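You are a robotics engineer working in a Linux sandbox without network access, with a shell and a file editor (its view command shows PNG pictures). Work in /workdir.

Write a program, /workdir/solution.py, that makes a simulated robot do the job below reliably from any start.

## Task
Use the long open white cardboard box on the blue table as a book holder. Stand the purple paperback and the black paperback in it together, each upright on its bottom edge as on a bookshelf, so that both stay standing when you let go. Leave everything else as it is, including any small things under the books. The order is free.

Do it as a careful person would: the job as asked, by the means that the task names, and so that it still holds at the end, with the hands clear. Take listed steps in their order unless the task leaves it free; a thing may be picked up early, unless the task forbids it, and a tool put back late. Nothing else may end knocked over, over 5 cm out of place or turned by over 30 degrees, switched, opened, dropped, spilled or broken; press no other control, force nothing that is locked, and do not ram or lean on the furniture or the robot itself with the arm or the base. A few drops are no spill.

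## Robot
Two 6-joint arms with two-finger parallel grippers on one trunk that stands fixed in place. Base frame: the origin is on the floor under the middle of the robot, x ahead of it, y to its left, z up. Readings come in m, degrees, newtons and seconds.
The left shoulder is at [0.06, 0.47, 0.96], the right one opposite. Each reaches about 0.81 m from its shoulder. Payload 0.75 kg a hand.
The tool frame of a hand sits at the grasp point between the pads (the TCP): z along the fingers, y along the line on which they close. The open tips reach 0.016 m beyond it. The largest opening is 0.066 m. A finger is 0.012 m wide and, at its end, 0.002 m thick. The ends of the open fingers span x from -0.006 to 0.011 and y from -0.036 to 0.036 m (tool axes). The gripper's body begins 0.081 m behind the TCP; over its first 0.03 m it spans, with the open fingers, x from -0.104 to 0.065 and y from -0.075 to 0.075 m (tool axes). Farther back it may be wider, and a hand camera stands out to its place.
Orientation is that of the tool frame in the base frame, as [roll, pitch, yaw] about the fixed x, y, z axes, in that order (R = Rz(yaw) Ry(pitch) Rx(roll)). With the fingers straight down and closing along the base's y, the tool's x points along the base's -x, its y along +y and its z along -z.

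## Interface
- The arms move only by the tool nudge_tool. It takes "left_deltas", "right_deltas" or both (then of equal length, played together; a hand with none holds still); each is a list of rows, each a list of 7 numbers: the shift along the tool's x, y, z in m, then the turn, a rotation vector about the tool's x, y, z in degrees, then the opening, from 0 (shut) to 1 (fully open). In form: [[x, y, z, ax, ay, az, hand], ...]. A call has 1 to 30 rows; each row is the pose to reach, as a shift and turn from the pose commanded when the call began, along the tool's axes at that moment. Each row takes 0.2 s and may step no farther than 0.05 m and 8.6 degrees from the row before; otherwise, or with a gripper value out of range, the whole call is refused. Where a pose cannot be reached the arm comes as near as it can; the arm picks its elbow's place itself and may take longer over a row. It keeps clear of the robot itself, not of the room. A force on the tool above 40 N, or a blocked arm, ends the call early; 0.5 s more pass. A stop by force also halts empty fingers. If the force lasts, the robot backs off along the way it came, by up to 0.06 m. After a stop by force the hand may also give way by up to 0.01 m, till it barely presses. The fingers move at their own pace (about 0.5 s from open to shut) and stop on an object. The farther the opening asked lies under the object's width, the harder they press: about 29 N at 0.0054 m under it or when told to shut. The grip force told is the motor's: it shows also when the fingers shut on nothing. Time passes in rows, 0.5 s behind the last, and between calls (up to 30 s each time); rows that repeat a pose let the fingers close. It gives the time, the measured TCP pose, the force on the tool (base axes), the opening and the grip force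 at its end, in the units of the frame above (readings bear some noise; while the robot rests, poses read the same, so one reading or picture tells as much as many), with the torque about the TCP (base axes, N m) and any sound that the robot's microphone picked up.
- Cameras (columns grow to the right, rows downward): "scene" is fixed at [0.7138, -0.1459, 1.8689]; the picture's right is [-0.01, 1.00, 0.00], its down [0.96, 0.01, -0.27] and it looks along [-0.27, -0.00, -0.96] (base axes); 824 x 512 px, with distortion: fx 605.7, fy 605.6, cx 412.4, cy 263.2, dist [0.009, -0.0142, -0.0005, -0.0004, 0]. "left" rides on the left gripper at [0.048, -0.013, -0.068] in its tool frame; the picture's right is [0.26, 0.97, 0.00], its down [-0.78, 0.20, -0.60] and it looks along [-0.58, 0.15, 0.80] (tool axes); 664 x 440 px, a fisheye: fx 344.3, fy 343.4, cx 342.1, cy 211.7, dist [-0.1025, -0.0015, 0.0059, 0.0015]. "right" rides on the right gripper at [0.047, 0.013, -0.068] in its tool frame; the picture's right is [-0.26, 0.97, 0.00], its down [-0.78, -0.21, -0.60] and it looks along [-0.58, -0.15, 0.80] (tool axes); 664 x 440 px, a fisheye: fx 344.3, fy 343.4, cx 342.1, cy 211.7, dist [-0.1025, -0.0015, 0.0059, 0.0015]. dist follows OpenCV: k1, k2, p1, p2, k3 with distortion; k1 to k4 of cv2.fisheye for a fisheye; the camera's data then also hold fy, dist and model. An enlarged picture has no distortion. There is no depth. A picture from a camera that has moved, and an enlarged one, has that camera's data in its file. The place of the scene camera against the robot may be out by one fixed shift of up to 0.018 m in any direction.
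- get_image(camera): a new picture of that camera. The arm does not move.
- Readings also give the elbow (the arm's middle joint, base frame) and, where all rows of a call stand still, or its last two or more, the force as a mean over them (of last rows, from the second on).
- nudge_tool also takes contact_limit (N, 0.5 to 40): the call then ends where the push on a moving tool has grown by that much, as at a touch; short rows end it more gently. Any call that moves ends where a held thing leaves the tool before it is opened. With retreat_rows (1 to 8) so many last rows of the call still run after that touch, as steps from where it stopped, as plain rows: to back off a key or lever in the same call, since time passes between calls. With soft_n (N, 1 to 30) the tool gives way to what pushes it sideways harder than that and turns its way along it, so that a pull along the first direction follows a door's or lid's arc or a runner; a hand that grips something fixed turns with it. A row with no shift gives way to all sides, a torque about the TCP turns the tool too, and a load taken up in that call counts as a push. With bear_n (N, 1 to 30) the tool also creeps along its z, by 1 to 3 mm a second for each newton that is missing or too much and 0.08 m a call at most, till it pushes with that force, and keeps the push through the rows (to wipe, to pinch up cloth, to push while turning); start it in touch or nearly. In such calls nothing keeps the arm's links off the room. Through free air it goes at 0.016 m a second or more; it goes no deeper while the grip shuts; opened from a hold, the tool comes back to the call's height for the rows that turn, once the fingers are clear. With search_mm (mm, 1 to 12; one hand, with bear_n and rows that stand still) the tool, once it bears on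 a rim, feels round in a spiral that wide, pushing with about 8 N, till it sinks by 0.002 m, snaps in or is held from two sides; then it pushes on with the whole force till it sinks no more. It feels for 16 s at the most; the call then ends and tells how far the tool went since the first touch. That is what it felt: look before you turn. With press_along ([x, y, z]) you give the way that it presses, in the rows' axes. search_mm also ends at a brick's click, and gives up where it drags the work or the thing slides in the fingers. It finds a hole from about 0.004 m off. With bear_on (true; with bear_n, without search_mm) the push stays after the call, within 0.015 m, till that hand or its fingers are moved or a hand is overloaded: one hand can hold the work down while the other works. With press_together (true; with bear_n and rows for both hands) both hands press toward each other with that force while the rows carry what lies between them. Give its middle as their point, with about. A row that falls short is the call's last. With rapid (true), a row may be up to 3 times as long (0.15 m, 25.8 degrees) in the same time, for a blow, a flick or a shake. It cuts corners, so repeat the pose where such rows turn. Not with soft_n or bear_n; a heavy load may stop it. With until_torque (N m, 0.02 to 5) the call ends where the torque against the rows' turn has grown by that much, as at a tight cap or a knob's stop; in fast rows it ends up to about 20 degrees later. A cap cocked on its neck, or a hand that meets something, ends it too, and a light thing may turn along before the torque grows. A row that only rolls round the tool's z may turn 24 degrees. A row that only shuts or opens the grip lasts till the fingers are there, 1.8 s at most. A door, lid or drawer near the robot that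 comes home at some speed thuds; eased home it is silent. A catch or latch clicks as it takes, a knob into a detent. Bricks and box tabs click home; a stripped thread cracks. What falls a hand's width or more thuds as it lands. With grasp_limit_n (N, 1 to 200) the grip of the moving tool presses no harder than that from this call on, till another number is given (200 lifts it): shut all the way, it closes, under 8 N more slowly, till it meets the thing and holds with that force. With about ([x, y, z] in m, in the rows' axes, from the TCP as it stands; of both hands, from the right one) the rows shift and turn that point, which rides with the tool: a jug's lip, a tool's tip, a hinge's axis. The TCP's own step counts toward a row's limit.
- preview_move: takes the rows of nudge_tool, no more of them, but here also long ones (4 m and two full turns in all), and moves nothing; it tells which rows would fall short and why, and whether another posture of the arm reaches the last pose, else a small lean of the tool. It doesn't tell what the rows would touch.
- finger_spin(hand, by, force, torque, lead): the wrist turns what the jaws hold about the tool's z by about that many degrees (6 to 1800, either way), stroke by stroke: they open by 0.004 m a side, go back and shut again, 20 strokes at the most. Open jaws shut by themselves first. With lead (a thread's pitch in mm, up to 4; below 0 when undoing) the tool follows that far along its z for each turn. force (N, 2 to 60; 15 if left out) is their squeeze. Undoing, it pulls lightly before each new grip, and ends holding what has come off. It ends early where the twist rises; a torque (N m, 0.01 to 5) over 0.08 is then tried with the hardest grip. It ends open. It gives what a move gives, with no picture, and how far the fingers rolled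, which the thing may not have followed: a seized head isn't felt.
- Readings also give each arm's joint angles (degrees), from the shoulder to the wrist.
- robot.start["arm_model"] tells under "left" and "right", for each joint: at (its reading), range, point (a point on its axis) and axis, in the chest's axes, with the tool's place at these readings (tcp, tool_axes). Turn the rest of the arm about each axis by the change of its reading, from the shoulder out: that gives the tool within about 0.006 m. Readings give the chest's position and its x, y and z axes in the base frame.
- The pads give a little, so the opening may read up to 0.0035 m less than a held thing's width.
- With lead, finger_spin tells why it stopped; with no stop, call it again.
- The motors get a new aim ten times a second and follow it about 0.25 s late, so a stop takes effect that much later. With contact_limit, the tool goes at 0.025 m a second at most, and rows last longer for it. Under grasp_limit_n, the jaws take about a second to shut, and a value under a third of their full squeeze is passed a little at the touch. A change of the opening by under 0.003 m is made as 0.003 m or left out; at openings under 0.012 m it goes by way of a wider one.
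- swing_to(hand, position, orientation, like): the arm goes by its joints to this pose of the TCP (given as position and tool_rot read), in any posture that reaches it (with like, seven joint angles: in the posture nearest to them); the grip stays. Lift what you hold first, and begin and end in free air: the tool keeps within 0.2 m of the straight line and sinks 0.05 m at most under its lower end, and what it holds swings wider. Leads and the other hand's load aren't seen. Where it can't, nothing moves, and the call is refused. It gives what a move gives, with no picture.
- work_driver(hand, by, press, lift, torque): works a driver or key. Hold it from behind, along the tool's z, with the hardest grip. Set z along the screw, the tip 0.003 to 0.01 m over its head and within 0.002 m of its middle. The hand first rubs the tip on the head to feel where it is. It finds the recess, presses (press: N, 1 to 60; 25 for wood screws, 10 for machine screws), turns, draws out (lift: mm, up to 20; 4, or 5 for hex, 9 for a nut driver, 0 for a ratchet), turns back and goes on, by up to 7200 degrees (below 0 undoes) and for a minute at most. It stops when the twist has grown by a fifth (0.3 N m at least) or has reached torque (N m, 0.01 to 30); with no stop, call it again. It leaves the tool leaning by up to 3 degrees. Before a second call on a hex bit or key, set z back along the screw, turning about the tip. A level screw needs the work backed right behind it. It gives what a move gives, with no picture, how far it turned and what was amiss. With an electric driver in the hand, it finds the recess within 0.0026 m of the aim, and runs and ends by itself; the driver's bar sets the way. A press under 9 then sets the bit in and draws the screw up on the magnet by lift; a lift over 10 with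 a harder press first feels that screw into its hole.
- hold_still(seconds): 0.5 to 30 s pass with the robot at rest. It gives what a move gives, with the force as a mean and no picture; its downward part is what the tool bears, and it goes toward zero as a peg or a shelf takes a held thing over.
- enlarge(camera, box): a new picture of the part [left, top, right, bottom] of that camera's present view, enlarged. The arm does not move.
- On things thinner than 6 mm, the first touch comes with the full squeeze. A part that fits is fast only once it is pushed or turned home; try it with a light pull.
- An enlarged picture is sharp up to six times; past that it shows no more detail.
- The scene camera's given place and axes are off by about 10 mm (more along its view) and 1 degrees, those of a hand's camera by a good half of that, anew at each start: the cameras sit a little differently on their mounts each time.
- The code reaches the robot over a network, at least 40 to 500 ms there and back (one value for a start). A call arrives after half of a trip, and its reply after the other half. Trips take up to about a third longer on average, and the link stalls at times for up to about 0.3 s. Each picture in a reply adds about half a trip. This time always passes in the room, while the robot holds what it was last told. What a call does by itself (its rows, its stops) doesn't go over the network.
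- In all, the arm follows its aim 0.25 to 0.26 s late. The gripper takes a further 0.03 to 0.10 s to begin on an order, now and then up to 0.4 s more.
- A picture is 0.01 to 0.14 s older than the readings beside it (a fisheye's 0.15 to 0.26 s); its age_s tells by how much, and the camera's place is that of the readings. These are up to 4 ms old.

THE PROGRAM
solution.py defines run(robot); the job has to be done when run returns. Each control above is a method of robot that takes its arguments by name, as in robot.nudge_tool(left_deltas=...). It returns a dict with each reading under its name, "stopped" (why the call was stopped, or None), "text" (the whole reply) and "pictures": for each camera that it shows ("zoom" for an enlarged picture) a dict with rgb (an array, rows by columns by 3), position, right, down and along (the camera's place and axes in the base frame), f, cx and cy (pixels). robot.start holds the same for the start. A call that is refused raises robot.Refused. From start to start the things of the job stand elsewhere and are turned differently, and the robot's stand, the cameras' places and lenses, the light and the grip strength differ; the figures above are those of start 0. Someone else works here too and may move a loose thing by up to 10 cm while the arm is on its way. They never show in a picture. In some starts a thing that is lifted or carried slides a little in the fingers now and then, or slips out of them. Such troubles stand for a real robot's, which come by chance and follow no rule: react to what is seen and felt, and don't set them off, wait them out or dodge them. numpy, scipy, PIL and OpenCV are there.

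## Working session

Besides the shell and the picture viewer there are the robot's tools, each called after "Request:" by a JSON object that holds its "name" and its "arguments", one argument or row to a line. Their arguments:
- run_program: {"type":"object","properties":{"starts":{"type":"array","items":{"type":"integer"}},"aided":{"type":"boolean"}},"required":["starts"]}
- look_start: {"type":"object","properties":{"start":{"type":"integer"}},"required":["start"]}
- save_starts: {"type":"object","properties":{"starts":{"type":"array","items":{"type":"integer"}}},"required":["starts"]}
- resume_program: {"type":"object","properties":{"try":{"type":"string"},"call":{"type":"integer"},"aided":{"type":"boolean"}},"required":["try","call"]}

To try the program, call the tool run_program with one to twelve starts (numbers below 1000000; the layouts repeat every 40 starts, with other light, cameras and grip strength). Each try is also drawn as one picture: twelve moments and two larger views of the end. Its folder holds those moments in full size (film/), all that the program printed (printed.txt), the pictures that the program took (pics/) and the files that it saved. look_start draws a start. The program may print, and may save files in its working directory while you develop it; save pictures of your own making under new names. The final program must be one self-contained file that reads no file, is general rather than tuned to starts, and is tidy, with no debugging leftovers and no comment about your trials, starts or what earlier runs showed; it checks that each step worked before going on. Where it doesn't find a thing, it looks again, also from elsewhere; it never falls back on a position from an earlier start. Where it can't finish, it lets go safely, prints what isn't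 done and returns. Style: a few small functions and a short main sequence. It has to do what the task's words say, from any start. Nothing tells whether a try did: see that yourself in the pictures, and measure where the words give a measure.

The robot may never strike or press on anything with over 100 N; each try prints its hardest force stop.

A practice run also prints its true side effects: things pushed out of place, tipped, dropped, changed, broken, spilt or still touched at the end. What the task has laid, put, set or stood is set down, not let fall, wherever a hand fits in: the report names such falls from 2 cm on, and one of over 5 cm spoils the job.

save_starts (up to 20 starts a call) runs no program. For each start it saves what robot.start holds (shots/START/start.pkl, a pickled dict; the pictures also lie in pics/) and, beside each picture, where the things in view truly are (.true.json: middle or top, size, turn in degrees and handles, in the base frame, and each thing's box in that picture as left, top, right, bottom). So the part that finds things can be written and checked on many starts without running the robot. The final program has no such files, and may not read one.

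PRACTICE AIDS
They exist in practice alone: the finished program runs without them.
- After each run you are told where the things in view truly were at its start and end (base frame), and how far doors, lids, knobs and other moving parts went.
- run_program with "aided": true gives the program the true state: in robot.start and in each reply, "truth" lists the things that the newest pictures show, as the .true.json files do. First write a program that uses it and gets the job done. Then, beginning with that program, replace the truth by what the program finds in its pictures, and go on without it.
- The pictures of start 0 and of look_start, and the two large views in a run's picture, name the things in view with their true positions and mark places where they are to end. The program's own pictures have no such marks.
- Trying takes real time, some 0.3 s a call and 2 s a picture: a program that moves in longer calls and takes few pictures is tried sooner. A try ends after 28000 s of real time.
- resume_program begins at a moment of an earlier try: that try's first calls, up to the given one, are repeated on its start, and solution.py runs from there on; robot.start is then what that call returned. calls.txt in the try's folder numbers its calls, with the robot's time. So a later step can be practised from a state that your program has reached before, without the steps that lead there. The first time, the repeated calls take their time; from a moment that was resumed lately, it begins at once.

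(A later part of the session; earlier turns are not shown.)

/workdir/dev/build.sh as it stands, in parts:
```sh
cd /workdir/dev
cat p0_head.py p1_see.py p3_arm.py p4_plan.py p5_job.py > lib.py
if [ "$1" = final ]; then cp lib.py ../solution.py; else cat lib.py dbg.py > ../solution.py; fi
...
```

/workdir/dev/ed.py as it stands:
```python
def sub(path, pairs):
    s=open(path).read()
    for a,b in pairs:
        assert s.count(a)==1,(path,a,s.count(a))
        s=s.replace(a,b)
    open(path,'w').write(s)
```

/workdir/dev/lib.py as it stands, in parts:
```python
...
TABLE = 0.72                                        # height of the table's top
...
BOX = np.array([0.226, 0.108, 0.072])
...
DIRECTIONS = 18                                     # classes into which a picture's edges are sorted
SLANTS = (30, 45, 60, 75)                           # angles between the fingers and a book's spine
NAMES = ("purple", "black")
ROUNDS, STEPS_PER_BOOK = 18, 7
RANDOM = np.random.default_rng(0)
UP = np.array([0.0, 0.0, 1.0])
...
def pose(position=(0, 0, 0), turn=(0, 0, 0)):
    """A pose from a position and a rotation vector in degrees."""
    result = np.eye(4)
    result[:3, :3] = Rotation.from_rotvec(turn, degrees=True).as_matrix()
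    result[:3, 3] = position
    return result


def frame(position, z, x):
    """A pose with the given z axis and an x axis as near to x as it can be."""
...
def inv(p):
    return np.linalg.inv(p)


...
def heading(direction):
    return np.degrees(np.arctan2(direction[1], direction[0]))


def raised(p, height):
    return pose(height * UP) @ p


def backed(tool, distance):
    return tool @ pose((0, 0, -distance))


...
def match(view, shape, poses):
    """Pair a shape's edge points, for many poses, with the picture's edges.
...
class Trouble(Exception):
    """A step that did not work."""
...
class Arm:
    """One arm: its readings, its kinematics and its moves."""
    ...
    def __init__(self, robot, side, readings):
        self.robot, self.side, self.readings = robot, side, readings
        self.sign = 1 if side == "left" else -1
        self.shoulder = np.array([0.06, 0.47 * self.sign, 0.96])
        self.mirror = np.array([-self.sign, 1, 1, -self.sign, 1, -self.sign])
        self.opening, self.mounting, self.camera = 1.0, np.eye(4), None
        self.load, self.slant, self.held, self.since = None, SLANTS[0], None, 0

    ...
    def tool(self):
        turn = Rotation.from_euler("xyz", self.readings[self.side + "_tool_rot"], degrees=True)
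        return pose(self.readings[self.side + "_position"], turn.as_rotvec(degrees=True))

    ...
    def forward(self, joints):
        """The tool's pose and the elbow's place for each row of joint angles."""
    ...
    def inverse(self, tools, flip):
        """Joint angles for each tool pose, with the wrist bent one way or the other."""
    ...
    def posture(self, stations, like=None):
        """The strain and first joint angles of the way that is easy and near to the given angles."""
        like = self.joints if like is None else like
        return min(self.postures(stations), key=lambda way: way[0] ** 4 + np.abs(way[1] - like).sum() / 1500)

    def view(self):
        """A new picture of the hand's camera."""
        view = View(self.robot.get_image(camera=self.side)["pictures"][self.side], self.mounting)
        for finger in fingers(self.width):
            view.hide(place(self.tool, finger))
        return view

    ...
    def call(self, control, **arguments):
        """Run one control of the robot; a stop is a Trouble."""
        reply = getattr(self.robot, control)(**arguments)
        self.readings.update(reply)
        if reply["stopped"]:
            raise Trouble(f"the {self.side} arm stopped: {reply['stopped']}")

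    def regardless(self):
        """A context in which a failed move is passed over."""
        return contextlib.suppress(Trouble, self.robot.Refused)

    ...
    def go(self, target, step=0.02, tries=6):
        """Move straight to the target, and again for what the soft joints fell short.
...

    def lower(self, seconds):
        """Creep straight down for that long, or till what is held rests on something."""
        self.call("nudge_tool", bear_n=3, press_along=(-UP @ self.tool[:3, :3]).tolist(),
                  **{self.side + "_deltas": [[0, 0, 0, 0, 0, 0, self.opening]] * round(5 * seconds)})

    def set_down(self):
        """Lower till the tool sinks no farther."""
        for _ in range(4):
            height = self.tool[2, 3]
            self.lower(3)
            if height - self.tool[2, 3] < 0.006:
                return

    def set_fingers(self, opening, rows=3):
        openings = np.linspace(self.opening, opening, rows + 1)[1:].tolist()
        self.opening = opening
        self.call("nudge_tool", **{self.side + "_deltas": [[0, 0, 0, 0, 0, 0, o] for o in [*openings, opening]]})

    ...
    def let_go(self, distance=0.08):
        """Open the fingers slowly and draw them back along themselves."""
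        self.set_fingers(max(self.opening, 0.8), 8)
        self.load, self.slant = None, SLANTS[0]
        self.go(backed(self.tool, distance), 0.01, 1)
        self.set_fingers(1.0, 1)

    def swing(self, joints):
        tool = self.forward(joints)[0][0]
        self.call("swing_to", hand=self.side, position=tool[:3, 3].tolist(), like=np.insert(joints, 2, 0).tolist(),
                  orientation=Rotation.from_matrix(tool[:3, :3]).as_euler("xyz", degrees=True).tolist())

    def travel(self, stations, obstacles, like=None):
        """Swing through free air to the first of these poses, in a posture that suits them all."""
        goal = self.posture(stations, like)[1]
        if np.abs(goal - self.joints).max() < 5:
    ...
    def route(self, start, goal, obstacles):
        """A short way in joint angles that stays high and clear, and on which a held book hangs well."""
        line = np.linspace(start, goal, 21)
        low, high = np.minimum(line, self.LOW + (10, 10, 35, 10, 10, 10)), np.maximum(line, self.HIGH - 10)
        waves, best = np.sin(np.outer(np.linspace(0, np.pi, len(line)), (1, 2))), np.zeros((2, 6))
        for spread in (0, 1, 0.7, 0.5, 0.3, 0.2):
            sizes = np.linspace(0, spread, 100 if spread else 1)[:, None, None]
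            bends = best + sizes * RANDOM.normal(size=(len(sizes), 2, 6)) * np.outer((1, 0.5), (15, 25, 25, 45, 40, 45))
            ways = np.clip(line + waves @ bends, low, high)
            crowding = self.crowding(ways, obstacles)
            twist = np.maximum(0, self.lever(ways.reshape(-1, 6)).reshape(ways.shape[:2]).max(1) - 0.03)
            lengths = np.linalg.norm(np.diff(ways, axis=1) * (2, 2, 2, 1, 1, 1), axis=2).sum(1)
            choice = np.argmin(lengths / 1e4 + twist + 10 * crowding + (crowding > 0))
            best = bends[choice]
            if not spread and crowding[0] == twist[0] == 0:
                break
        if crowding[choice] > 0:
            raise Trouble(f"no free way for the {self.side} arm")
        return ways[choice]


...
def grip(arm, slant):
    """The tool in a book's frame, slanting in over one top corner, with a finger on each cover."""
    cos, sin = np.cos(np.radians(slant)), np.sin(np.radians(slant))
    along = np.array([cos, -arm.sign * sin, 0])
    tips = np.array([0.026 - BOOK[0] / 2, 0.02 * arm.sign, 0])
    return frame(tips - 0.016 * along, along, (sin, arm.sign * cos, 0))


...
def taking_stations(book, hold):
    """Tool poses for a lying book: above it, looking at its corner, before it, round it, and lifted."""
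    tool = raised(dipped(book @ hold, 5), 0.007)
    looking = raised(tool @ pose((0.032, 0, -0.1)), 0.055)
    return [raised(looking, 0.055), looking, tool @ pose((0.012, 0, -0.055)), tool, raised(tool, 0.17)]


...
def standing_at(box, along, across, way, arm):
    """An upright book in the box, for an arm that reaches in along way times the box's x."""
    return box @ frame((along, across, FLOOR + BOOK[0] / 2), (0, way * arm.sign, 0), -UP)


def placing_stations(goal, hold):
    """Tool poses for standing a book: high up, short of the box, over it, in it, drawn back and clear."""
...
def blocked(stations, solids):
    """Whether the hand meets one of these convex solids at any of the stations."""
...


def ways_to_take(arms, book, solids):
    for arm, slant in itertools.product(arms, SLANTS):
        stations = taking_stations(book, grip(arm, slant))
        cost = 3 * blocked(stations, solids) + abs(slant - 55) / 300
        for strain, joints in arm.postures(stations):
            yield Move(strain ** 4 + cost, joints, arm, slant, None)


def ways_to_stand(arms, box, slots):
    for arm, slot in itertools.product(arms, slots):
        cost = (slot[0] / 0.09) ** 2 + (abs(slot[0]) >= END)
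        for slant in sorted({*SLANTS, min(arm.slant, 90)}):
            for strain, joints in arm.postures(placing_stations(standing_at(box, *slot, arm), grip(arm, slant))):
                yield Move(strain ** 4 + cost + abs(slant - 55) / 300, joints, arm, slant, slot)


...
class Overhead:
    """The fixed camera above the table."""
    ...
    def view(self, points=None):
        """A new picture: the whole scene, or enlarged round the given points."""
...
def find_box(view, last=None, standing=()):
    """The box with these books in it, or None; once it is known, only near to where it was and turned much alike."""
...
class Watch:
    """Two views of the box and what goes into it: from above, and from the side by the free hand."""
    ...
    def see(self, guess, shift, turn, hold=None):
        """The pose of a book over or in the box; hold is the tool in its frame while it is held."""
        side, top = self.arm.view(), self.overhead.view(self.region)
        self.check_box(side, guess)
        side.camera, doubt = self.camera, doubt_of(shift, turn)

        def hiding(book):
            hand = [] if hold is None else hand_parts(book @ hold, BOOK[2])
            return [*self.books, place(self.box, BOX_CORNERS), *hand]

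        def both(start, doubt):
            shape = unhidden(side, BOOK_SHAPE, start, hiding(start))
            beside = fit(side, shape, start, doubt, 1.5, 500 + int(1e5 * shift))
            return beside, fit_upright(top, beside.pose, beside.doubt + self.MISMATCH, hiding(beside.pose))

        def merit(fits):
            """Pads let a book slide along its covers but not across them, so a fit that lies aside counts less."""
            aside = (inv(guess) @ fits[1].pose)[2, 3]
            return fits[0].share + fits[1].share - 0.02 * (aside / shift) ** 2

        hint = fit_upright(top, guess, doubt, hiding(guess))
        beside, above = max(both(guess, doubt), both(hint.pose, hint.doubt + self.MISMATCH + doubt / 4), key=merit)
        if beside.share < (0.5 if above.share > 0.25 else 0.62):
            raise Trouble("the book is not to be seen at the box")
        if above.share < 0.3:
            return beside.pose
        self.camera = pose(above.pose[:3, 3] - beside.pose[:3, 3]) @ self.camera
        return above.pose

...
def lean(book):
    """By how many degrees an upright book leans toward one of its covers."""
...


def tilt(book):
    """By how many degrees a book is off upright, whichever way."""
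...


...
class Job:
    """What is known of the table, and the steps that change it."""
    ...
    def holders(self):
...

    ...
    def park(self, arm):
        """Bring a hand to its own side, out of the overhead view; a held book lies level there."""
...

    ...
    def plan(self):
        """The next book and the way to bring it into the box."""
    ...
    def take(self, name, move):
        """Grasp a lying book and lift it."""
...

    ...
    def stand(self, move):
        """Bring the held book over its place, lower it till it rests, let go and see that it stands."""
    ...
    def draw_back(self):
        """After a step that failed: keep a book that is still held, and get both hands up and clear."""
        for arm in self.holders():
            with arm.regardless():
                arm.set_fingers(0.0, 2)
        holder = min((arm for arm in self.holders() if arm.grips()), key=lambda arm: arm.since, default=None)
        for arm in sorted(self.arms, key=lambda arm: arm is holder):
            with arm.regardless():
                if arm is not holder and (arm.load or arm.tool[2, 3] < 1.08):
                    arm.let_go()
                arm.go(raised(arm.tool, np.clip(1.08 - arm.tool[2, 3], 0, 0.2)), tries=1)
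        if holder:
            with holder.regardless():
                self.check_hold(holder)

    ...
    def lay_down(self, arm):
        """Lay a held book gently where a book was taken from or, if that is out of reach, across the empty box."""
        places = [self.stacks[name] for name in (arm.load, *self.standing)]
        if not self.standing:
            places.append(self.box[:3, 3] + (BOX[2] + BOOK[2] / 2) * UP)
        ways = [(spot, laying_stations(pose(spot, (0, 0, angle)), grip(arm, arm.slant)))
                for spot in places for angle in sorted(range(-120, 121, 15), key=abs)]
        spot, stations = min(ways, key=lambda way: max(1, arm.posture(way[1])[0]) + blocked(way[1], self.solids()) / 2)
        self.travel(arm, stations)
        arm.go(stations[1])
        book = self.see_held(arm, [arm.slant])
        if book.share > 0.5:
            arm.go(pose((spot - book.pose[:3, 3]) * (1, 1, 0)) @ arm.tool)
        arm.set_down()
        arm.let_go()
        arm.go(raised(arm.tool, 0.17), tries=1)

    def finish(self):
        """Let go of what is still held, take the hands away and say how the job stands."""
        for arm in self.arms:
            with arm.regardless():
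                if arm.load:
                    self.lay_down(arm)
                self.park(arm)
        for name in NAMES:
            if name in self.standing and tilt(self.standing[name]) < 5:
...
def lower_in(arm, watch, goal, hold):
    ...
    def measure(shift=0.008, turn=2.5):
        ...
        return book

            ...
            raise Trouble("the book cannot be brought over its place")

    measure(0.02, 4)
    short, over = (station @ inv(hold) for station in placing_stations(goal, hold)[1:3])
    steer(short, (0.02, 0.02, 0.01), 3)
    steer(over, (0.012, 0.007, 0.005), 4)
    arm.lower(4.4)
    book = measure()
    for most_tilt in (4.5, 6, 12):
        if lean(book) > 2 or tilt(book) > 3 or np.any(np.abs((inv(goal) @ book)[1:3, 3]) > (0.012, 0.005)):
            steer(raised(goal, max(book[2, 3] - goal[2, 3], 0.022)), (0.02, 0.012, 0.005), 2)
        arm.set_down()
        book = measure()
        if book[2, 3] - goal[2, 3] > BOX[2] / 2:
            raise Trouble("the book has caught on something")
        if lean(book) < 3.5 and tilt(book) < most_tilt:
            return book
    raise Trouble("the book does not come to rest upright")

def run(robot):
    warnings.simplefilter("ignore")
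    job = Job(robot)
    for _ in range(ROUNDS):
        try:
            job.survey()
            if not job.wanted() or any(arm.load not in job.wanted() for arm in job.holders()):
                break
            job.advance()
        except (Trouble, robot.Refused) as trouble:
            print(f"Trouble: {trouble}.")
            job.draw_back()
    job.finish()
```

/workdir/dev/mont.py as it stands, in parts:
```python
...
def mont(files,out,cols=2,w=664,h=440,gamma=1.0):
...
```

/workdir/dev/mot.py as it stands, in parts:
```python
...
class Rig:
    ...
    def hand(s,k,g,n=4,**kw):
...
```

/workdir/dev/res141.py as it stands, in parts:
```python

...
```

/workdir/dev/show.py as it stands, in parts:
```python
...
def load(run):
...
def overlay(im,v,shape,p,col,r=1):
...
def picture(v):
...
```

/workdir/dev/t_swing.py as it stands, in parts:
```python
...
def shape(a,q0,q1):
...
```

```bash
cd /workdir/dev; grep -E "PLAN|SEEN|lower" ../runs/034_start141/trace.txt | sed 's/  */ /g' | cut -c1-170; cat ../runs/033_start141/pics/298_right.json | tr -d ' \n' | cut -c1-700
```

```text
PLAN black left 45 left 45 [0. 0.025 1. ] 1.09
PLAN black left 45 left 45 [0. 0.025 1. ] 0.94
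SEEN #41 at [-101. 29. 300.] lean [ 2.5 -5.1] err [-2. -1. 2.] true tilt 5 foot 202
 #42 t66 l shift<go<steer<lower_in p[0.467 0.028 1.101] q[ 50 20 67 -11 48 8] F[ 14 -16 7] w0.0215 
 #43 t67 l shift<go<steer<lower_in p[0.463 0.032 1.107] q[ 50 18 68 -11 47 8] F[ 17 -22 5] w0.0215 
 #44 t68 l shift<go<steer<lower_in p[0.464 0.036 1.112] q[ 50 18 68 -10 48 8] F[ 13 -17 1] w0.0215 
SEEN #46 at [-101. 28. 306.] lean [0.3 0.8] err [-1. -1. 1.] true tilt 3 foot 211
 #47 t73 l shift<go<steer<lower_in p[ 0.527 -0.035 1.037] q[49 40 47 -7 44 4] F[-22 25 -12] w0.0215 
 #48 t74 l shift<go<steer<lower_in p[ 0.532 -0.039 1.012] q[49 43 46 -7 44 4] F[-24 26 -10] w0.0215 
SEEN #50 at [ -8. 27. 201.] lean [ 5.9 -0.9] err [-2. -2. 2.] true tilt 9 foot 99
 #51 t77 l shift<go<steer<lower_in p[ 0.533 -0.041 0.983] q[49 42 55 -9 33 4] F[ 24 -28 -1] w0.0215 
 #52 t78 l shift<go<steer<lower_in p[ 0.529 -0.038 1.015] q[49 38 57 -8 32 4] F[ 24 -27 1] w0.0215 
SEEN #54 at [ 2. 25. 209.] lean [0.4 1. ] err [ 1. -5. 4.] true tilt 4 foot 111
 #55 t86 l lower<lower_in<stand<advance p[ 0.529 -0.038 0.983] q[ 48 38 64 -12 21 9] F[ 4 -5 5] w0.0215 
SEEN #57 at [ 4. 31. 177.] lean [-2.9 0.7] err [-2. -3. 4.] true tilt 3 foot 80
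 #58 t89 l shift<go<steer<lower_in p[ 0.523 -0.038 0.978] q[48 39 63 -2 26 -2] F[-20 21 -5] w0.0215 
 #59 t90 l shift<go<steer<lower_in p[ 0.526 -0.039 0.984] q[48 39 61 -2 26 -2] F[-19 22 -6] w0.0215 
SEEN #61 at [ -0. 21. 177.] lean [ 0. -0.5] err [-1. -3. 2.] true tilt 3 foot 81
 #62 t96 l lower<set_down<lower_in<stand p[ 0.529 -0.041 0.961] q[48 40 63 -2 22 -2] F[ 4 -4 4] w0.0215 
 #63 t100 l lower<set_down<lower_in<stand p[ 0.529 -0.041 0.941] q[48 42 65 -3 19 -2] F[ 4 -5 4] w0.0215 
 #64 t103 l lower<set_down<lower_in<stand p[ 0.53 -0.042 0.902] q[48 45 67 -4 13 0] F[ 6 -5 5] w0.0215 
 #65 t107 l lower<set_down<lower_in<stand p[ 0.53 -0.042 0.901] q[48 45 67 -4 13 0] F[ 1 -1 8] w0.0215 
SEEN #67 at [ 5. 28. 92.] lean [0.5 1.9] err [-3. -2. -1.] true tilt 2 foot 0
SEEN #73 at [ 8. 37. 93.] lean [0.1 0.6] err [-0. 3. 1.] true tilt 0 foot 0
PLAN purple right 60 left 45 [-0.027 -0.013 1. ] 1.27
PLAN purple left 45 left 45 [-0.027 -0.013 1. ] 0.33
SEEN #150 at [-133. -7. 295.] lean [ 4.7 -4. ] err [-1. 1. 3.] true tilt 8 foot 193
 #151 t235 l shift<go<steer<lower_in p[0.423 0.021 1.103] q[ 54 14 76 -12 43 12] F[ 14 -18 5] w0.0215 
 #152 t236 l shift<go<steer<lower_in p[0.418 0.028 1.115] q[ 54 12 77 -14 43 13] F[ 15 -19 6] w0.0215 
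SEEN #154 at [-129. -10. 306.] lean [1.1 1. ] err [-1. 1. 3.] true tilt 4 foot 208
 #155 t241 l shift<go<steer<lower_in p[ 0.479 -0.045 1.034] q[ 53 32 62 -12 36 12] F[-16 20 -7] w0.0215 
 #156 t242 l shift<go<steer<lower_in p[ 0.486 -0.047 1.017] q[ 52 34 62 -12 34 12] F[-12 14 -3] w0.0215 
 #157 t243 l shift<go<steer<lower_in p[ 0.486 -0.047 1.015] q[ 52 34 62 -12 34 12] F[-8 11 -4] w0.0215 
SEEN #159 at [-24. -10. 209.] lean [-0.9 -0.8] err [-2. 0. 4.] true tilt 1 foot 111
 #160 t250 l lower<lower_in<stand<advance p[ 0.488 -0.048 0.968] q[ 52 37 67 -16 27 16] F[ 3 -4 5] w0.0215 
SEEN #162 at [-25. -5. 164.] lean [-0.3 0.5] err [-4. 3. 7.] true tilt 1 foot 63
 #163 t254 l shift<go<steer<lower_in p[ 0.482 -0.05 0.964] q[ 53 37 67 -14 27 15] F[ 1 -1 0] w0.0215 
 #164 t254 l shift<go<steer<lower_in p[ 0.481 -0.052 0.964] q[ 53 37 67 -14 27 16] F[ 7 -9 1] w0.0215 
 #165 t255 l shift<go<steer<lower_in p[ 0.479 -0.052 0.963] q[ 53 37 67 -14 27 15] F[ 5 -9 0] w0.0215 
SEEN #167 at [-29. -16. 159.] lean [1.3 0.3] err [-5. 3. 7.] true tilt 2 foot 59
 #168 t261 l lower<set_down<lower_in<stand p[ 0.48 -0.053 0.946] q[ 53 38 70 -16 22 18] F[ 3 -5 4] w0.0215 
 #169 t265 l lower<set_down<lower_in<stand p[ 0.48 -0.053 0.928] q[ 53 39 71 -19 20 20] F[ 2 -3 4] w0.0215 
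 #170 t269 l lower<set_down<lower_in<stand p[ 0.481 -0.055 0.901] q[ 53 41 73 -24 16 26] F[ 1 -1 7] w0.0215 
 #171 t272 l lower<set_down<lower_in<stand p[ 0.481 -0.055 0.901] q[ 53 41 73 -24 16 26] F[-1 -1 7] w0.0215 
SEEN #173 at [-22. -13. 96.] lean [-0.3 -0.2] err [-4. 1. 4.] true tilt 0 foot 0
SEEN #179 at [-22. -13. 96.] lean [-0.2 -0.5] err [-4. 0. 4.] true tilt 0 foot 0
{"position":[0.5646,-0.3891,0.9876],"right":[-0.9998,-0.0031,0.0184],"down":[0.0161,0.3478,0.9374],"along":[-0.0093,0.9375,-0.3477],"f":344.3,"cx":342.1,"cy":211.7,"fy":343.4,"dist":[-0.1025,-0.0015,0.0059,0.0015],"model":"fisheye","age_s":0.243}
```

```bash
cd /workdir/dev; cat > t_141b.py <<'E'
import json,sys
import lib
from lib import *
from show import overlay,picture
from mont import mont
np.set_printoptions(suppress=True,precision=3,linewidth=200)
d='/workdir/runs/033_start141/pics/'
def pic(n):
    j=json.load(open(d+n+'.json'));j['rgb']=cv2.imread(d+n+'.png')[...,::-1].copy()
    if j.get('dist') is not None: j['dist']=np.array(j['dist'])
    return j
class Rb:
    Refused=KeyError;q=[]
    def get_image(s,camera): return {'pictures':{camera:pic(s.q.pop(0))}}
    def enlarge(s,camera,box): return {'pictures':{'zoom':pic(s.q.pop(0))}}
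rb=Rb();rb.q=['009_scene'];ov=Overhead(rb)
rb.q=['277_scene'];st=[standing_at(pose(),0.03,-0.025,1,type('A',(),{'sign':1}))]
box=find_box(ov.view(),pose((0.539,-0.067,0.72),(0,0,-47)),st);ov.correction[2,3]+=TABLE-box[2,3];box=raised(box,TABLE-box[2,3]);print(box[:3,3],heading(box[:,0]))
tb=pose((0.539,-0.067,0.72),(0,0,-47))
st=[inv(tb)@frame((0.544,-0.118,0.812),pose(turn=(0,0,42))[:3,0],-UP)];print(st[0])
cam=frame((0.047,0.013,-0.068),(-0.58,-0.15,0.8),(-0.26,0.97,0))
j=pic('283_right');tool=frame(j['position'],j['along'],j['right'])@inv(cam)
rd={'right_position':tool[:3,3],'right_tool_rot':Rotation.from_matrix(tool[:3,:3]).as_euler('xyz',degrees=True),'right_gripper_width':0.066,'right_joint angles':[6,33,0,67,34,79,-105]}
R=Arm(rb,'right',rd);L=Arm(rb,'left',rd)
rb.q=['282_zoom','283_right'];w=Watch(ov,R,box,st)
ims=[];_f=lib.fit
def f(view,shape,guess,*a,**k):
    r=_f(view,shape,guess,*a,**k)
    if shape[0][:,2].max()<0.05:
        print('fit',view.data.get('model'),'%.2f'%r.share,(inv(w.box)@r.pose)[:3,3],np.degrees(r.pose[2,1:3]))
        im=picture(view);overlay(im,view,shape,r.pose,(0,255,0));ims.append(im)
    return r
lib.fit=f
g=w.box@inv(tb)@frame((0.558,-0.061,0.924),pose(turn=(0,0,44))[:3,0],-UP);print('true',(inv(w.box)@g)[:3,3])
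rb.q=['298_right','299_zoom']
try: w.see(g,0.008,2.5,grip(L,45))
except Trouble as e: print(e)
mont(ims,'/workdir/view/a.png',2,900,600)
E
python3 t_141b.py
```

```text
[ 0.548 -0.071  0.72 ] -46.745570388461864
[[ 0.    -1.     0.017  0.041]
 [ 0.     0.017  1.    -0.031]
 [-1.     0.     0.     0.092]
 [ 0.     0.     0.     1.   ]]
true [0.009 0.018 0.204]
fit fisheye 0.55 [0.007 0.02  0.21 ] [-0.205 -0.462]
fit fisheye 0.54 [0.006 0.021 0.21 ] [-0.222 -0.469]
the book is not to be seen at the box
```

View /workdir/view/a.png

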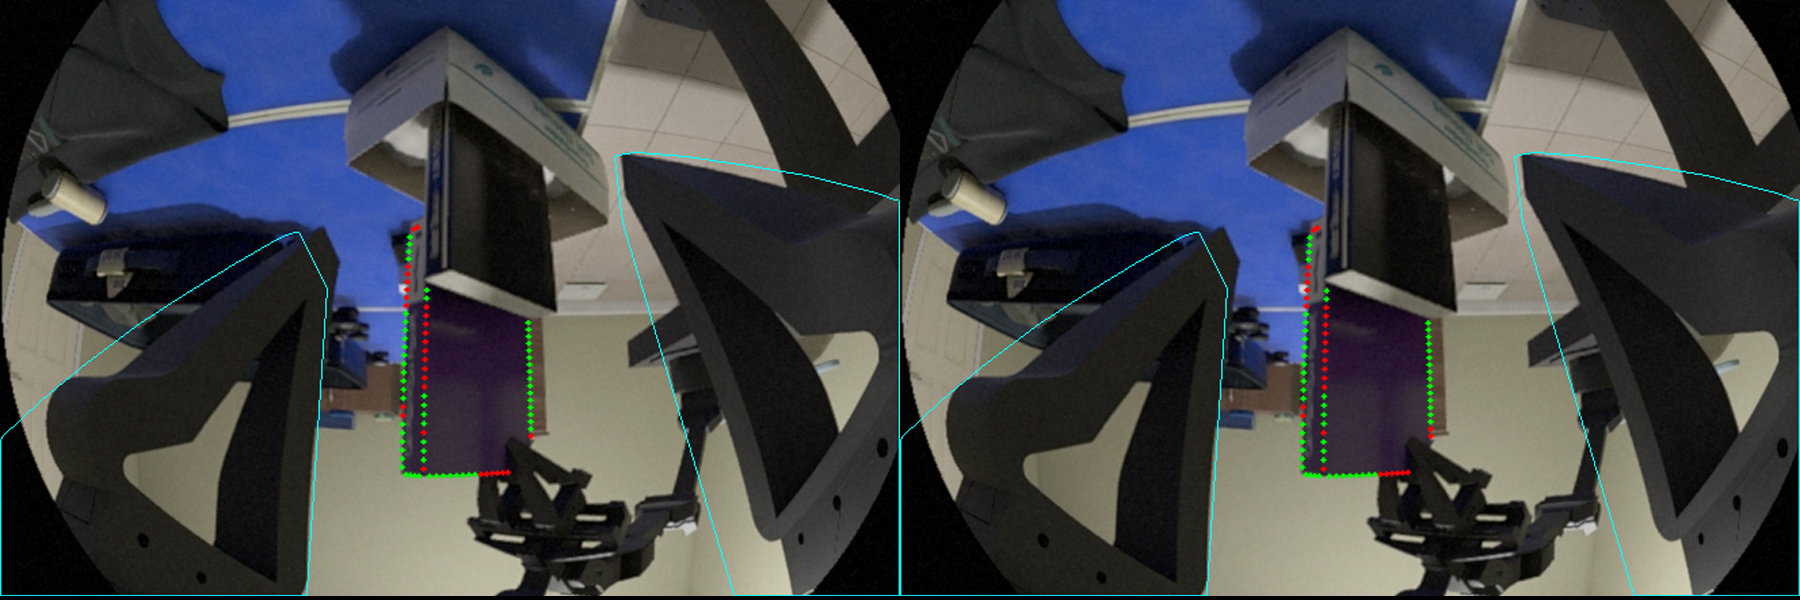

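```bash
cd /workdir/dev; cat > t_blind.py <<'E'
import glob,re
rows=[]
for f in sorted(glob.glob('/workdir/runs/0[23]*_start*/trace.txt')):
    side=[];top=[]
    for l in open(f):
        if l.startswith('#'): side=[];top=[]
        m=re.match(r'\s+fit (\S+) book share ([\d.]+)',l)
        if m and m[1]=='both<see': side.append(float(m[2]))
        if m and m[1]=='fit_upright<both': top.append(float(m[2]))
        if side and (l.startswith('SEEN') or l.startswith('TROUBLE')):
            rows.append((max(side),max(top,default=0),f.split('/')[3],l.strip()[:120]));side=[]
print(len(rows),'blind',sum(r[1]==0 for r in rows),'weak',sum(0<r[1]<=.25 for r in rows))
for r in sorted(rows):
    if r[1]<=.25 and r[0]<0.7: print(*r)
E
python3 t_blind.py | sed 's/  */ /g' | head -40; cat t_choice.py | head -40
```

```text
729 blind 2 weak 8
0.46 0.19 020_start115 TROUBLE #340 the book is not to be seen at the box
0.47 0.21 020_start115 TROUBLE #278 the book is not to be seen at the box
0.48 0.2 020_start115 TROUBLE #309 the book is not to be seen at the box
0.53 0.07 020_start115 SEEN #305 at [-182. 57. 355.] lean [10.4 -5.6]
0.53 0.07 020_start115 SEEN #336 at [-182. 56. 354.] lean [10.9 -7.5]
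0.54 0.14 020_start115 SEEN #215 at [-123. 15. 323.] lean [-0.4 -0.2]
0.55 0.08 020_start115 SEEN #246 at [-176. 57. 360.] lean [ 7.4 -4.9]
0.56 0.1 020_start115 SEEN #275 at [-186. 56. 354.] lean [10.4 -6.9]
import glob,pickle,sys,re
from lib import *
rows=[]
for d in sorted(sum((glob.glob('/workdir/runs/%s*'%r) for r in sys.argv[1:]),[])):
    L=pickle.load(open(d+'/log.pkl','rb'));G={}
    err={int(m[1]):np.array(m[2].split(),float) for m in re.finditer(r'SEEN #(\d+) .* err \[(.*?)\]',open(d+'/trace.txt').read())}
    for e in L:
        if e['who'] in('both<see','fit_upright<both'):
            c=e['data']['call']+(e['who']=='both<see');G.setdefault(c,[]).append(e)
    for c,g in G.items():
        H=[]
        for e in g:
            if e['who']=='both<see': H.append([e,dict(pose=e['pose'],share=0)])
            else: H[-1][1]=e
        guess,shift=H[0][0]['guess'],H[0][0]['spread'][0,0]**.5
        hs=[]
        for b,a in H:
            p=a['pose'] if a['share']>=0.3 else b['pose']
            hs.append((b['share']+a['share'],(inv(guess)@p)[2,3],p,np.linalg.norm(a['pose'][:3,3]-b['pose'][:3,3])))
        old=max(hs,key=lambda h:h[0]);new=max(hs,key=lambda h:h[0]-0.02*(h[1]/shift)**2)
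        rows.append((d[-12:],c,shift,old[1],new[1],apart(old[2],new[2])[0],old[0],new[0],old[3],err.get(c,'')))
print(len(rows))
for s in (0.008,0.02):
    v=np.array([abs(r[3]) for r in rows if abs(r[2]-s)<1e-4]);print(s,len(v),np.percentile(v,[50,90,99,100]).round(4))
print('largest across');[print('  ',r[0],r[1],np.round(r[2:9],3),r[9]) for r in sorted(rows,key=lambda r:-abs(r[3])/r[2])[:14]]
print('choice changes');[print('  ',r[0],r[1],np.round(r[2:9],3),r[9]) for r in rows if r[5]>0.005]
print('largest true errors');[print('  ',r[0],r[1],np.round(r[2:9],3),r[9]) for r in sorted([r for r in rows if len(r[9])],key=lambda r:-np.linalg.norm(r[9][:2]))[:10]]
```

```bash
cd /workdir/dev; cat > t_slants.py <<'E'
import glob,re,sys,time
import lib
from lib import *
from multiprocessing import Pool
np.set_printoptions(suppress=True,precision=3,linewidth=200)
lay={}
for f in sorted(glob.glob('/workdir/runs/0*_start*/trace.txt')):
    s=int(f.split('start')[1].split('/')[0])
    for l in open(f):
        if l.startswith('SURVEY') and 'purple' in l and 'black' in l and l.strip().endswith('{}'):
            n=[float(x) for x in re.findall(r'-?\d+\.?\d*',l)]
            if len(n)==12: lay[s%40]=n
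            break
class R: Refused=KeyError
def stats(arm,st,like):
    s,q0=arm.posture(st,like);tools=np.concatenate([st[:1],*map(between,st,st[1:])]);q=arm.inverse(tools,np.sign(q0[4]))
    return q[:,2].min(),np.abs(q[:,4]).min(),s
def one(a):
    k,sl=a;lib.SLANTS=sl;n=lay[k];t=time.process_time()
    rd={'left_joint angles':[20,-17,0,97,0,101,21],'right_joint angles':[-20,-17,0,97,0,101,-21]}
    rb=R();rb.start=rd;job=Job(rb);job.box=pose(n[:3],(0,0,n[3]));job.lying={'purple':pose(n[4:7],(0,0,n[7])),'black':pose(n[8:11],(0,0,n[11]))}
    out=[];txt=''
    for i in range(2):
        name,p=job.plan()
        if i==0: t=time.process_time()-t
        a=stats(p.take.arm,taking_stations(job.lying[name],grip(p.take.arm,p.take.slant)),p.take.joints)
        b=stats(p.stand.arm,placing_stations(standing_at(job.box,*p.stand.slot,p.stand.arm),grip(p.stand.arm,p.stand.slant)),p.stand.joints)
        out+=[a,b];txt+=' %s%d>%s%d'%(p.take.arm.side[0],p.take.slant,p.stand.arm.side[0],p.stand.slant)
        job.standing[name]=standing_at(pose(),*p.stand.slot,p.stand.arm);del job.lying[name]
    return np.array(out),txt,t
if __name__=='__main__':
    sets=[(30,45,60,75),(30,37.5,45,52.5,60,67.5,75)]
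    with Pool(8) as P: res=[P.map(one,[(k,s) for k in sorted(lay)]) for s in sets]
    print(len(lay),[max(r[2] for r in x) for x in res])
    for i,k in enumerate(sorted(lay)):
        print(k,*['| elbow %3.0f wrist %3.0f strain %.2f%s'%(r[i][0][:,0].min(),r[i][0][:,1].min(),r[i][0][:,2].max(),r[i][1]) for r in res])
E
OMP_NUM_THREADS=1 python3 t_slants.py
```

```text
40 [0.3769229889999999, 0.7468384600000002]
0 | elbow  60 wrist  51 strain 0.43 l60>l60 r75>r75 | elbow  60 wrist  51 strain 0.43 l60>l60 r75>r75
1 | elbow  77 wrist  38 strain 0.23 l60>l60 r45>l60 | elbow  71 wrist  37 strain 0.15 l52>l52 r52>l52
2 | elbow  54 wrist  11 strain 0.72 l75>l75 r45>l75 | elbow  54 wrist  11 strain 0.72 r52>l75 l67>l67
3 | elbow  58 wrist  20 strain 0.62 l60>r75 r60>r60 | elbow  58 wrist  20 strain 0.62 l52>r75 r60>r60
4 | elbow  61 wrist  38 strain 0.38 r60>r60 l75>l75 | elbow  61 wrist  38 strain 0.38 r60>r60 l75>l75
5 | elbow  67 wrist  14 strain 0.55 l45>l45 r60>l45 | elbow  67 wrist  19 strain 0.34 r60>l45 l37>l37
6 | elbow  53 wrist  43 strain 0.62 l75>l75 r60>r60 | elbow  53 wrist  40 strain 0.62 l75>l75 r52>r52
7 | elbow  90 wrist  41 strain 0.16 l60>r60 r60>r60 | elbow  85 wrist  37 strain 0.28 l52>r52 r52>r52
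8 | elbow  63 wrist  16 strain 0.46 r60>l75 l45>l45 | elbow  55 wrist  17 strain 0.55 l52>l52 r60>l45
9 | elbow  77 wrist  19 strain 0.30 r60>l75 l60>l60 | elbow  63 wrist  17 strain 0.40 l52>l52 r60>l52
10 | elbow  55 wrist  21 strain 0.55 l45>l45 r60>l45 | elbow  55 wrist  21 strain 0.55 l45>l45 r60>l45
11 | elbow  88 wrist  31 strain 0.19 l60>r60 r60>r60 | elbow  82 wrist  29 strain 0.26 l52>r52 r52>r52
12 | elbow  86 wrist  43 strain 0.12 r60>l60 l60>l60 | elbow  80 wrist  39 strain 0.27 l52>l52 r52>l52
13 | elbow  60 wrist  42 strain 0.43 l60>l60 r60>r60 | elbow  65 wrist  39 strain 0.34 l52>l52 r67>r67
14 | elbow  62 wrist  42 strain 0.47 r60>r60 l45>r75 | elbow  60 wrist  42 strain 0.42 r60>r60 l52>r67
15 | elbow  67 wrist  30 strain 0.33 r60>l60 l60>l60 | elbow  67 wrist  28 strain 0.36 r52>l60 l52>l52
16 | elbow  63 wrist  18 strain 0.33 r45>r45 l60>r45 | elbow  63 wrist  18 strain 0.33 r45>r45 l60>r45
17 | elbow  37 wrist  63 strain 1.05 r75>r75 l60>r75 | elbow  37 wrist  63 strain 1.05 r75>r75 l52>r75
18 | elbow  47 wrist  27 strain 0.77 r75>r75 l60>l60 | elbow  47 wrist  27 strain 0.77 r75>r75 l60>l60
19 | elbow  62 wrist  28 strain 0.37 r60>r60 l60>r60 | elbow  62 wrist  29 strain 0.35 l52>r67 r67>r67
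20 | elbow  61 wrist  18 strain 0.39 l45>l45 r60>l45 | elbow  61 wrist  18 strain 0.39 l45>l45 r60>l45
21 | elbow  41 wrist  22 strain 0.93 l45>l45 r60>l45 | elbow  56 wrist  11 strain 0.68 l52>l52 r60>l45
22 | elbow  61 wrist  43 strain 0.52 r60>r60 l75>l75 | elbow  53 wrist  42 strain 0.61 r60>r60 l67>l67
23 | elbow  93 wrist  17 strain 0.42 r60>r60 l60>r75 | elbow  93 wrist  17 strain 0.42 r60>r60 l52>r75
24 | elbow  61 wrist  25 strain 0.39 l60>l60 r60>l60 | elbow  61 wrist  24 strain 0.39 r60>l60 l52>l52
25 | elbow  47 wrist  40 strain 0.78 l75>l75 r60>r60 | elbow  47 wrist  40 strain 0.78 l75>l75 r60>r60
26 | elbow  93 wrist   8 strain 0.83 l60>r45 r75>r75 | elbow  93 wrist   8 strain 0.83 l60>r45 r75>r75
27 | elbow 101 wrist  31 strain 0.19 r60>l60 l60>l60 | elbow  95 wrist  27 strain 0.22 r52>l52 l52>l52
28 | elbow  57 wrist  28 strain 0.51 r75>r75 l75>l75 | elbow  57 wrist  26 strain 0.51 r75>r75 l67>l67
29 | elbow 103 wrist  29 strain 0.17 l60>r60 r60>r60 | elbow  97 wrist  25 strain 0.17 l52>r52 r52>r52
30 | elbow  94 wrist  23 strain 0.19 r60>l60 l60>l60 | elbow  88 wrist  21 strain 0.22 r60>l52 l52>l52
31 | elbow  51 wrist  35 strain 0.66 l60>l60 r75>r75 | elbow  51 wrist  35 strain 0.66 l60>l60 r75>r75
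32 | elbow  42 wrist  51 strain 0.97 r45>l75 l75>l75 | elbow  42 wrist  48 strain 0.97 l67>l67 r52>l75
33 | elbow  89 wrist  38 strain 0.20 r60>l60 l60>l60 | elbow  84 wrist  35 strain 0.20 r60>l52 l52>l52
34 | elbow  68 wrist  19 strain 0.31 r60>r60 l60>r45 | elbow  68 wrist  19 strain 0.31 r60>r60 l60>r45
35 | elbow 104 wrist  12 strain 0.65 r75>r75 l60>r75 | elbow  85 wrist  19 strain 0.56 l52>r75 r37>r37
36 | elbow 103 wrist  18 strain 0.35 r60>r60 l60>r75 | elbow 103 wrist  17 strain 0.38 r60>r60 l52>r67
37 | elbow  73 wrist  20 strain 0.27 l60>r60 r60>r60 | elbow  65 wrist  20 strain 0.28 l52>r52 r60>r60
38 | elbow  94 wrist  35 strain 0.13 l60>r60 r60>r60 | elbow  93 wrist  32 strain 0.13 l52>r52 r60>r60
39 | elbow  62 wrist  22 strain 0.52 r45>l75 l60>l60 | elbow  56 wrist  24 strain 0.52 r52>l67 l52>l52
```

```bash
cd /workdir/dev; mkdir -p bak8; cp p*.py bak8/; cat > e_rise.py <<'E'
from ed import sub
sub('p0_head.py',[
('SLANTS = (30, 45, 60, 75)                           #','SLANTS = (30, 45, 52, 60, 75)                       #'),
('ROUNDS, STEPS_PER_BOOK = 18, 7','ROUNDS, STEPS_PER_BOOK, MOST_STOPS = 18, 7, 10'),
])
sub('p4_plan.py',[
('3 * blocked(stations, solids) + abs(slant - 55) / 300','3 * blocked(stations, solids) + abs(slant - 57) / 300'),
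('cost + abs(slant - 55) / 300, joints','cost + abs(slant - 57) / 300, joints'),
])
sub('p3_arm.py',[
('        self.opening, self.mounting, self.camera = 1.0, np.eye(4), None\n','        self.opening, self.mounting, self.camera, self.stops = 1.0, np.eye(4), None, 0\n'),
('''        if reply["stopped"]:
''','''        if reply["stopped"]:
            self.stops += 1
'''),
('''    def lower(self, seconds):
        """Creep straight down for that long, or till what is held rests on something."""
        self.call("nudge_tool", bear_n=3, press_along''','''    def rise(self):
        """Lift the hand into free air; where that would stretch the arm, draw it back along the fingers as well."""
        if self.tool[2, 3] < 1.0:
            with self.regardless():
                self.go(raised(self.tool, min(1.02 - self.tool[2, 3], 0.115)), tries=1)
        targets = [backed(self.tool, distance) for distance in np.linspace(0, 0.15, 7)]
        targets = np.array([raised(target, max(0, 1.11 - target[2, 3])) for target in targets])
        with self.regardless():
            self.go(targets[np.minimum(self.inverse(targets, 1)[:, 2], 60).argmax()], tries=2)

    def lower(self, seconds, force=3):
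        """Creep straight down for that long, or till what is held rests on something."""
        self.call("nudge_tool", bear_n=force, press_along'''),
('''    def set_down(self):
        """Lower till the tool sinks no farther."""
        for _ in range(4):
            height = self.tool[2, 3]
            self.lower(3)
            if height - self.tool[2, 3] < 0.006:
                return
''','''    def set_down(self, force=3):
        """Lower till the tool sinks no farther."""
        height = np.inf
        while TABLE < self.tool[2, 3] < height - 0.006:
            height = self.tool[2, 3]
            self.lower(3, force)
'''),
('''        tool = self.forward(joints)[0][0]
        self.call("swing_to", hand=self.side, position=tool[:3, 3].tolist(), like=np.insert(joints, 2, 0).tolist(),
                  orientation=Rotation.from_matrix(tool[:3, :3]).as_euler("xyz", degrees=True).tolist())
''','''        """Swing to these joint angles; a stopped arm sags, so it is lifted again at once."""
        tool = self.forward(joints)[0][0]
        try:
            self.call("swing_to", hand=self.side, position=tool[:3, 3].tolist(), like=np.insert(joints, 2, 0).tolist(),
                      orientation=Rotation.from_matrix(tool[:3, :3]).as_euler("xyz", degrees=True).tolist())
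        except Trouble:
            self.rise()
            raise
'''),
('self.LOW + (10, 10, 35, 10, 10, 10)','self.LOW + (10, 10, 45, 10, 10, 10)'),
])
sub('p5_job.py',[
('(0.5 if above.share > 0.25 else 0.62)','(0.62 if 0 < above.share < 0.25 else 0.5)'),
('''            with arm.regardless():
                if arm is not holder and (arm.load or arm.tool[2, 3] < 1.08):
                    arm.let_go()
                arm.go(raised(arm.tool, np.clip(1.08 - arm.tool[2, 3], 0, 0.2)), tries=1)
''','''            with arm.regardless():
                if arm is not holder and (arm.load or arm.tool[2, 3] < 1.08):
                    arm.let_go()
            arm.rise()
'''),
('''        arm.set_down()
        arm.let_go()
        arm.go(raised(arm.tool, 0.17), tries=1)

    def finish(self):
        """Let go of what is still held, take the hands away and say how the job stands."""
        for arm in self.arms:
            with arm.regardless():
                if arm.load:
                    self.lay_down(arm)
                self.park(arm)
''','''        arm.put_away()

    def finish(self):
        """Let go of what is still held, where it is if need be, take the hands away and say how the job stands."""
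        for arm in self.holders():
            with arm.regardless():
                self.lay_down(arm)
        for arm in self.arms:
            with arm.regardless():
                if arm.load:
                    arm.put_away()
                self.park(arm)
'''),
('''    for most_tilt in (4.5, 6, 12):
''','''    for force, most_gap, most_tilt in ((3, 0.014, 4.5), (4, 0.02, 6), (5, 0.03, 12)):
'''),
('max(book[2, 3] - goal[2, 3], 0.022)), (0.02','max(book[2, 3] - goal[2, 3] + 0.005, 0.022)), (0.02'),
('''        arm.set_down()
        book = measure()
        if book[2, 3] - goal[2, 3] > BOX[2] / 2:
            raise Trouble("the book has caught on something")
        if lean(book) < 3.5 and tilt(book) < most_tilt:
            return book
    raise Trouble("the book does not come to rest upright")
''','''        arm.set_down(force)
        book = measure()
        if book[2, 3] - goal[2, 3] < most_gap and lean(book) < 3.5 and tilt(book) < most_tilt:
            return book
    raise Trouble("the book does not come to rest upright on the box's floor")
'''),
('''            job.draw_back()
''','''            job.draw_back()
            if sum(arm.stops for arm in job.arms) > MOST_STOPS:
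                break
'''),
])
sub('p3_arm.py',[
('''        self.set_fingers(1.0, 1)

''','''        self.set_fingers(1.0, 1)

    def put_away(self):
        """Set the held book down right below, let go and lift the hand."""
        with self.regardless():
            self.set_down()
        self.let_go()
        self.rise()

'''),
])
E
python3 e_rise.py; sh build.sh; awk 'length>120' lib.py; cat res141.py >> ../solution.py
python3 - <<'E'
import glob,re,numpy as np
z=[]
for f in glob.glob('/workdir/runs/0[23]*_start*/trace.txt'):
    for m in re.finditer(r'SEEN #\d+ at \[(.*?)\].*foot -?[012]\n',open(f).read()): z.append(float(m[1].split()[2])-91.5)
print(len(z),np.percentile(z,[0,1,50,95,99,100]))
E
```

```text
1342 ../solution.py
105 [-9.5  -8.42  1.5  11.5  13.5  14.5 ]
```

Request:
{"name": "resume_program", "arguments": {
  "try": "033_start141",
  "call": 264,
  "aided": true
}}

```text
start 141: the program ran to its end; ended at 413 s after 19 calls; force stops 2, the hardest at 40 N; side effects: tissue box was pushed out of place; paperback is still touched; picture: runs/036_start141/film.png
truly, at the start (base frame, m): paperback middle [0.601, -0.288, 0.799], turned 88.0 degrees; tissue box middle [0.539, -0.067, 0.756], turned -47.0 degrees; paperback middle [0.6, 0.207, 0.799], turned 88.0 degrees; soap box middle [0.6, 0.2, 0.771], turned 180.0 degrees; power bank middle [0.6, 0.2, 0.746], turned -180.0 degrees; wallet middle [0.6, 0.2, 0.729], turned 180.0 degrees
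truly, at the end (base frame, m): paperback middle [0.551, 0.404, 1.015], turned 0.0 degrees; tissue box middle [0.593, -0.042, 0.756], turned -68.0 degrees; paperback middle [0.576, -0.091, 0.812], turned 23.0 degrees; soap box middle [0.6, 0.2, 0.771], turned -180.0 degrees; power bank middle [0.6, 0.2, 0.746], turned -180.0 degrees; wallet middle [0.6, 0.2, 0.729], turned -180.0 degrees; back right wheel middle [0.778, 0.445, 0.754], turned to 0.0 degrees (shut 0.0, open 360.0); back right castor middle [0.798, 0.455, 0.754], turned to -2.2 degrees (shut 0.0, open 360.0); lid inner wheel middle [0.778, 0.555, 0.754], turned to 0.0 degrees (shut 0.0, open 360.0); lid inner castor middle [0.798, 0.545, 0.754], turned to 1.9 degrees (shut 0.0, open 360.0)
truly, parts that move: back left wheel turns from 0 (shut) to 360 (open) degrees: -0 at the start, -0 to -0 on the way, -0 at the end; back left castor turns from 0 (shut) to 360 (open) degrees: 2.2 at the start, 2.2 to 2.2 on the way, 2.2 at the end; back right wheel turns from 0 (shut) to 360 (open) degrees: 0 at the start, 0 to 0 on the way, 0 at the end; back right castor turns from 0 (shut) to 360 (open) degrees: -2.2 at the start, -2.2 to -2.2 on the way, -2.2 at the end; lid inner wheel turns from 0 (shut) to 360 (open) degrees: 0 at the start, 0 to 0 on the way, 0 at the end; lid inner castor turns from 0 (shut) to 360 (open) degrees: 1.9 at the start, 1.9 to 1.9 on the way, 1.9 at the end
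TROUBLE #1 x 
   #18 t411 l swing<travel<travel<park p[0.522 0.27  1.01 ] q[ 12  13 127 -37 -56 -70] F[ 16  -6 -10] w0.0215  ['stops so far: 2, the hardest at 40 N']    #19 t412 l swing<travel<travel<park p[0.45  0.411 1.015] q[-18   3 139 -69 -73 -53] F[ 15   2 -11] w0.0215  ['stops so far: 2, the hardest at 40 N']
```

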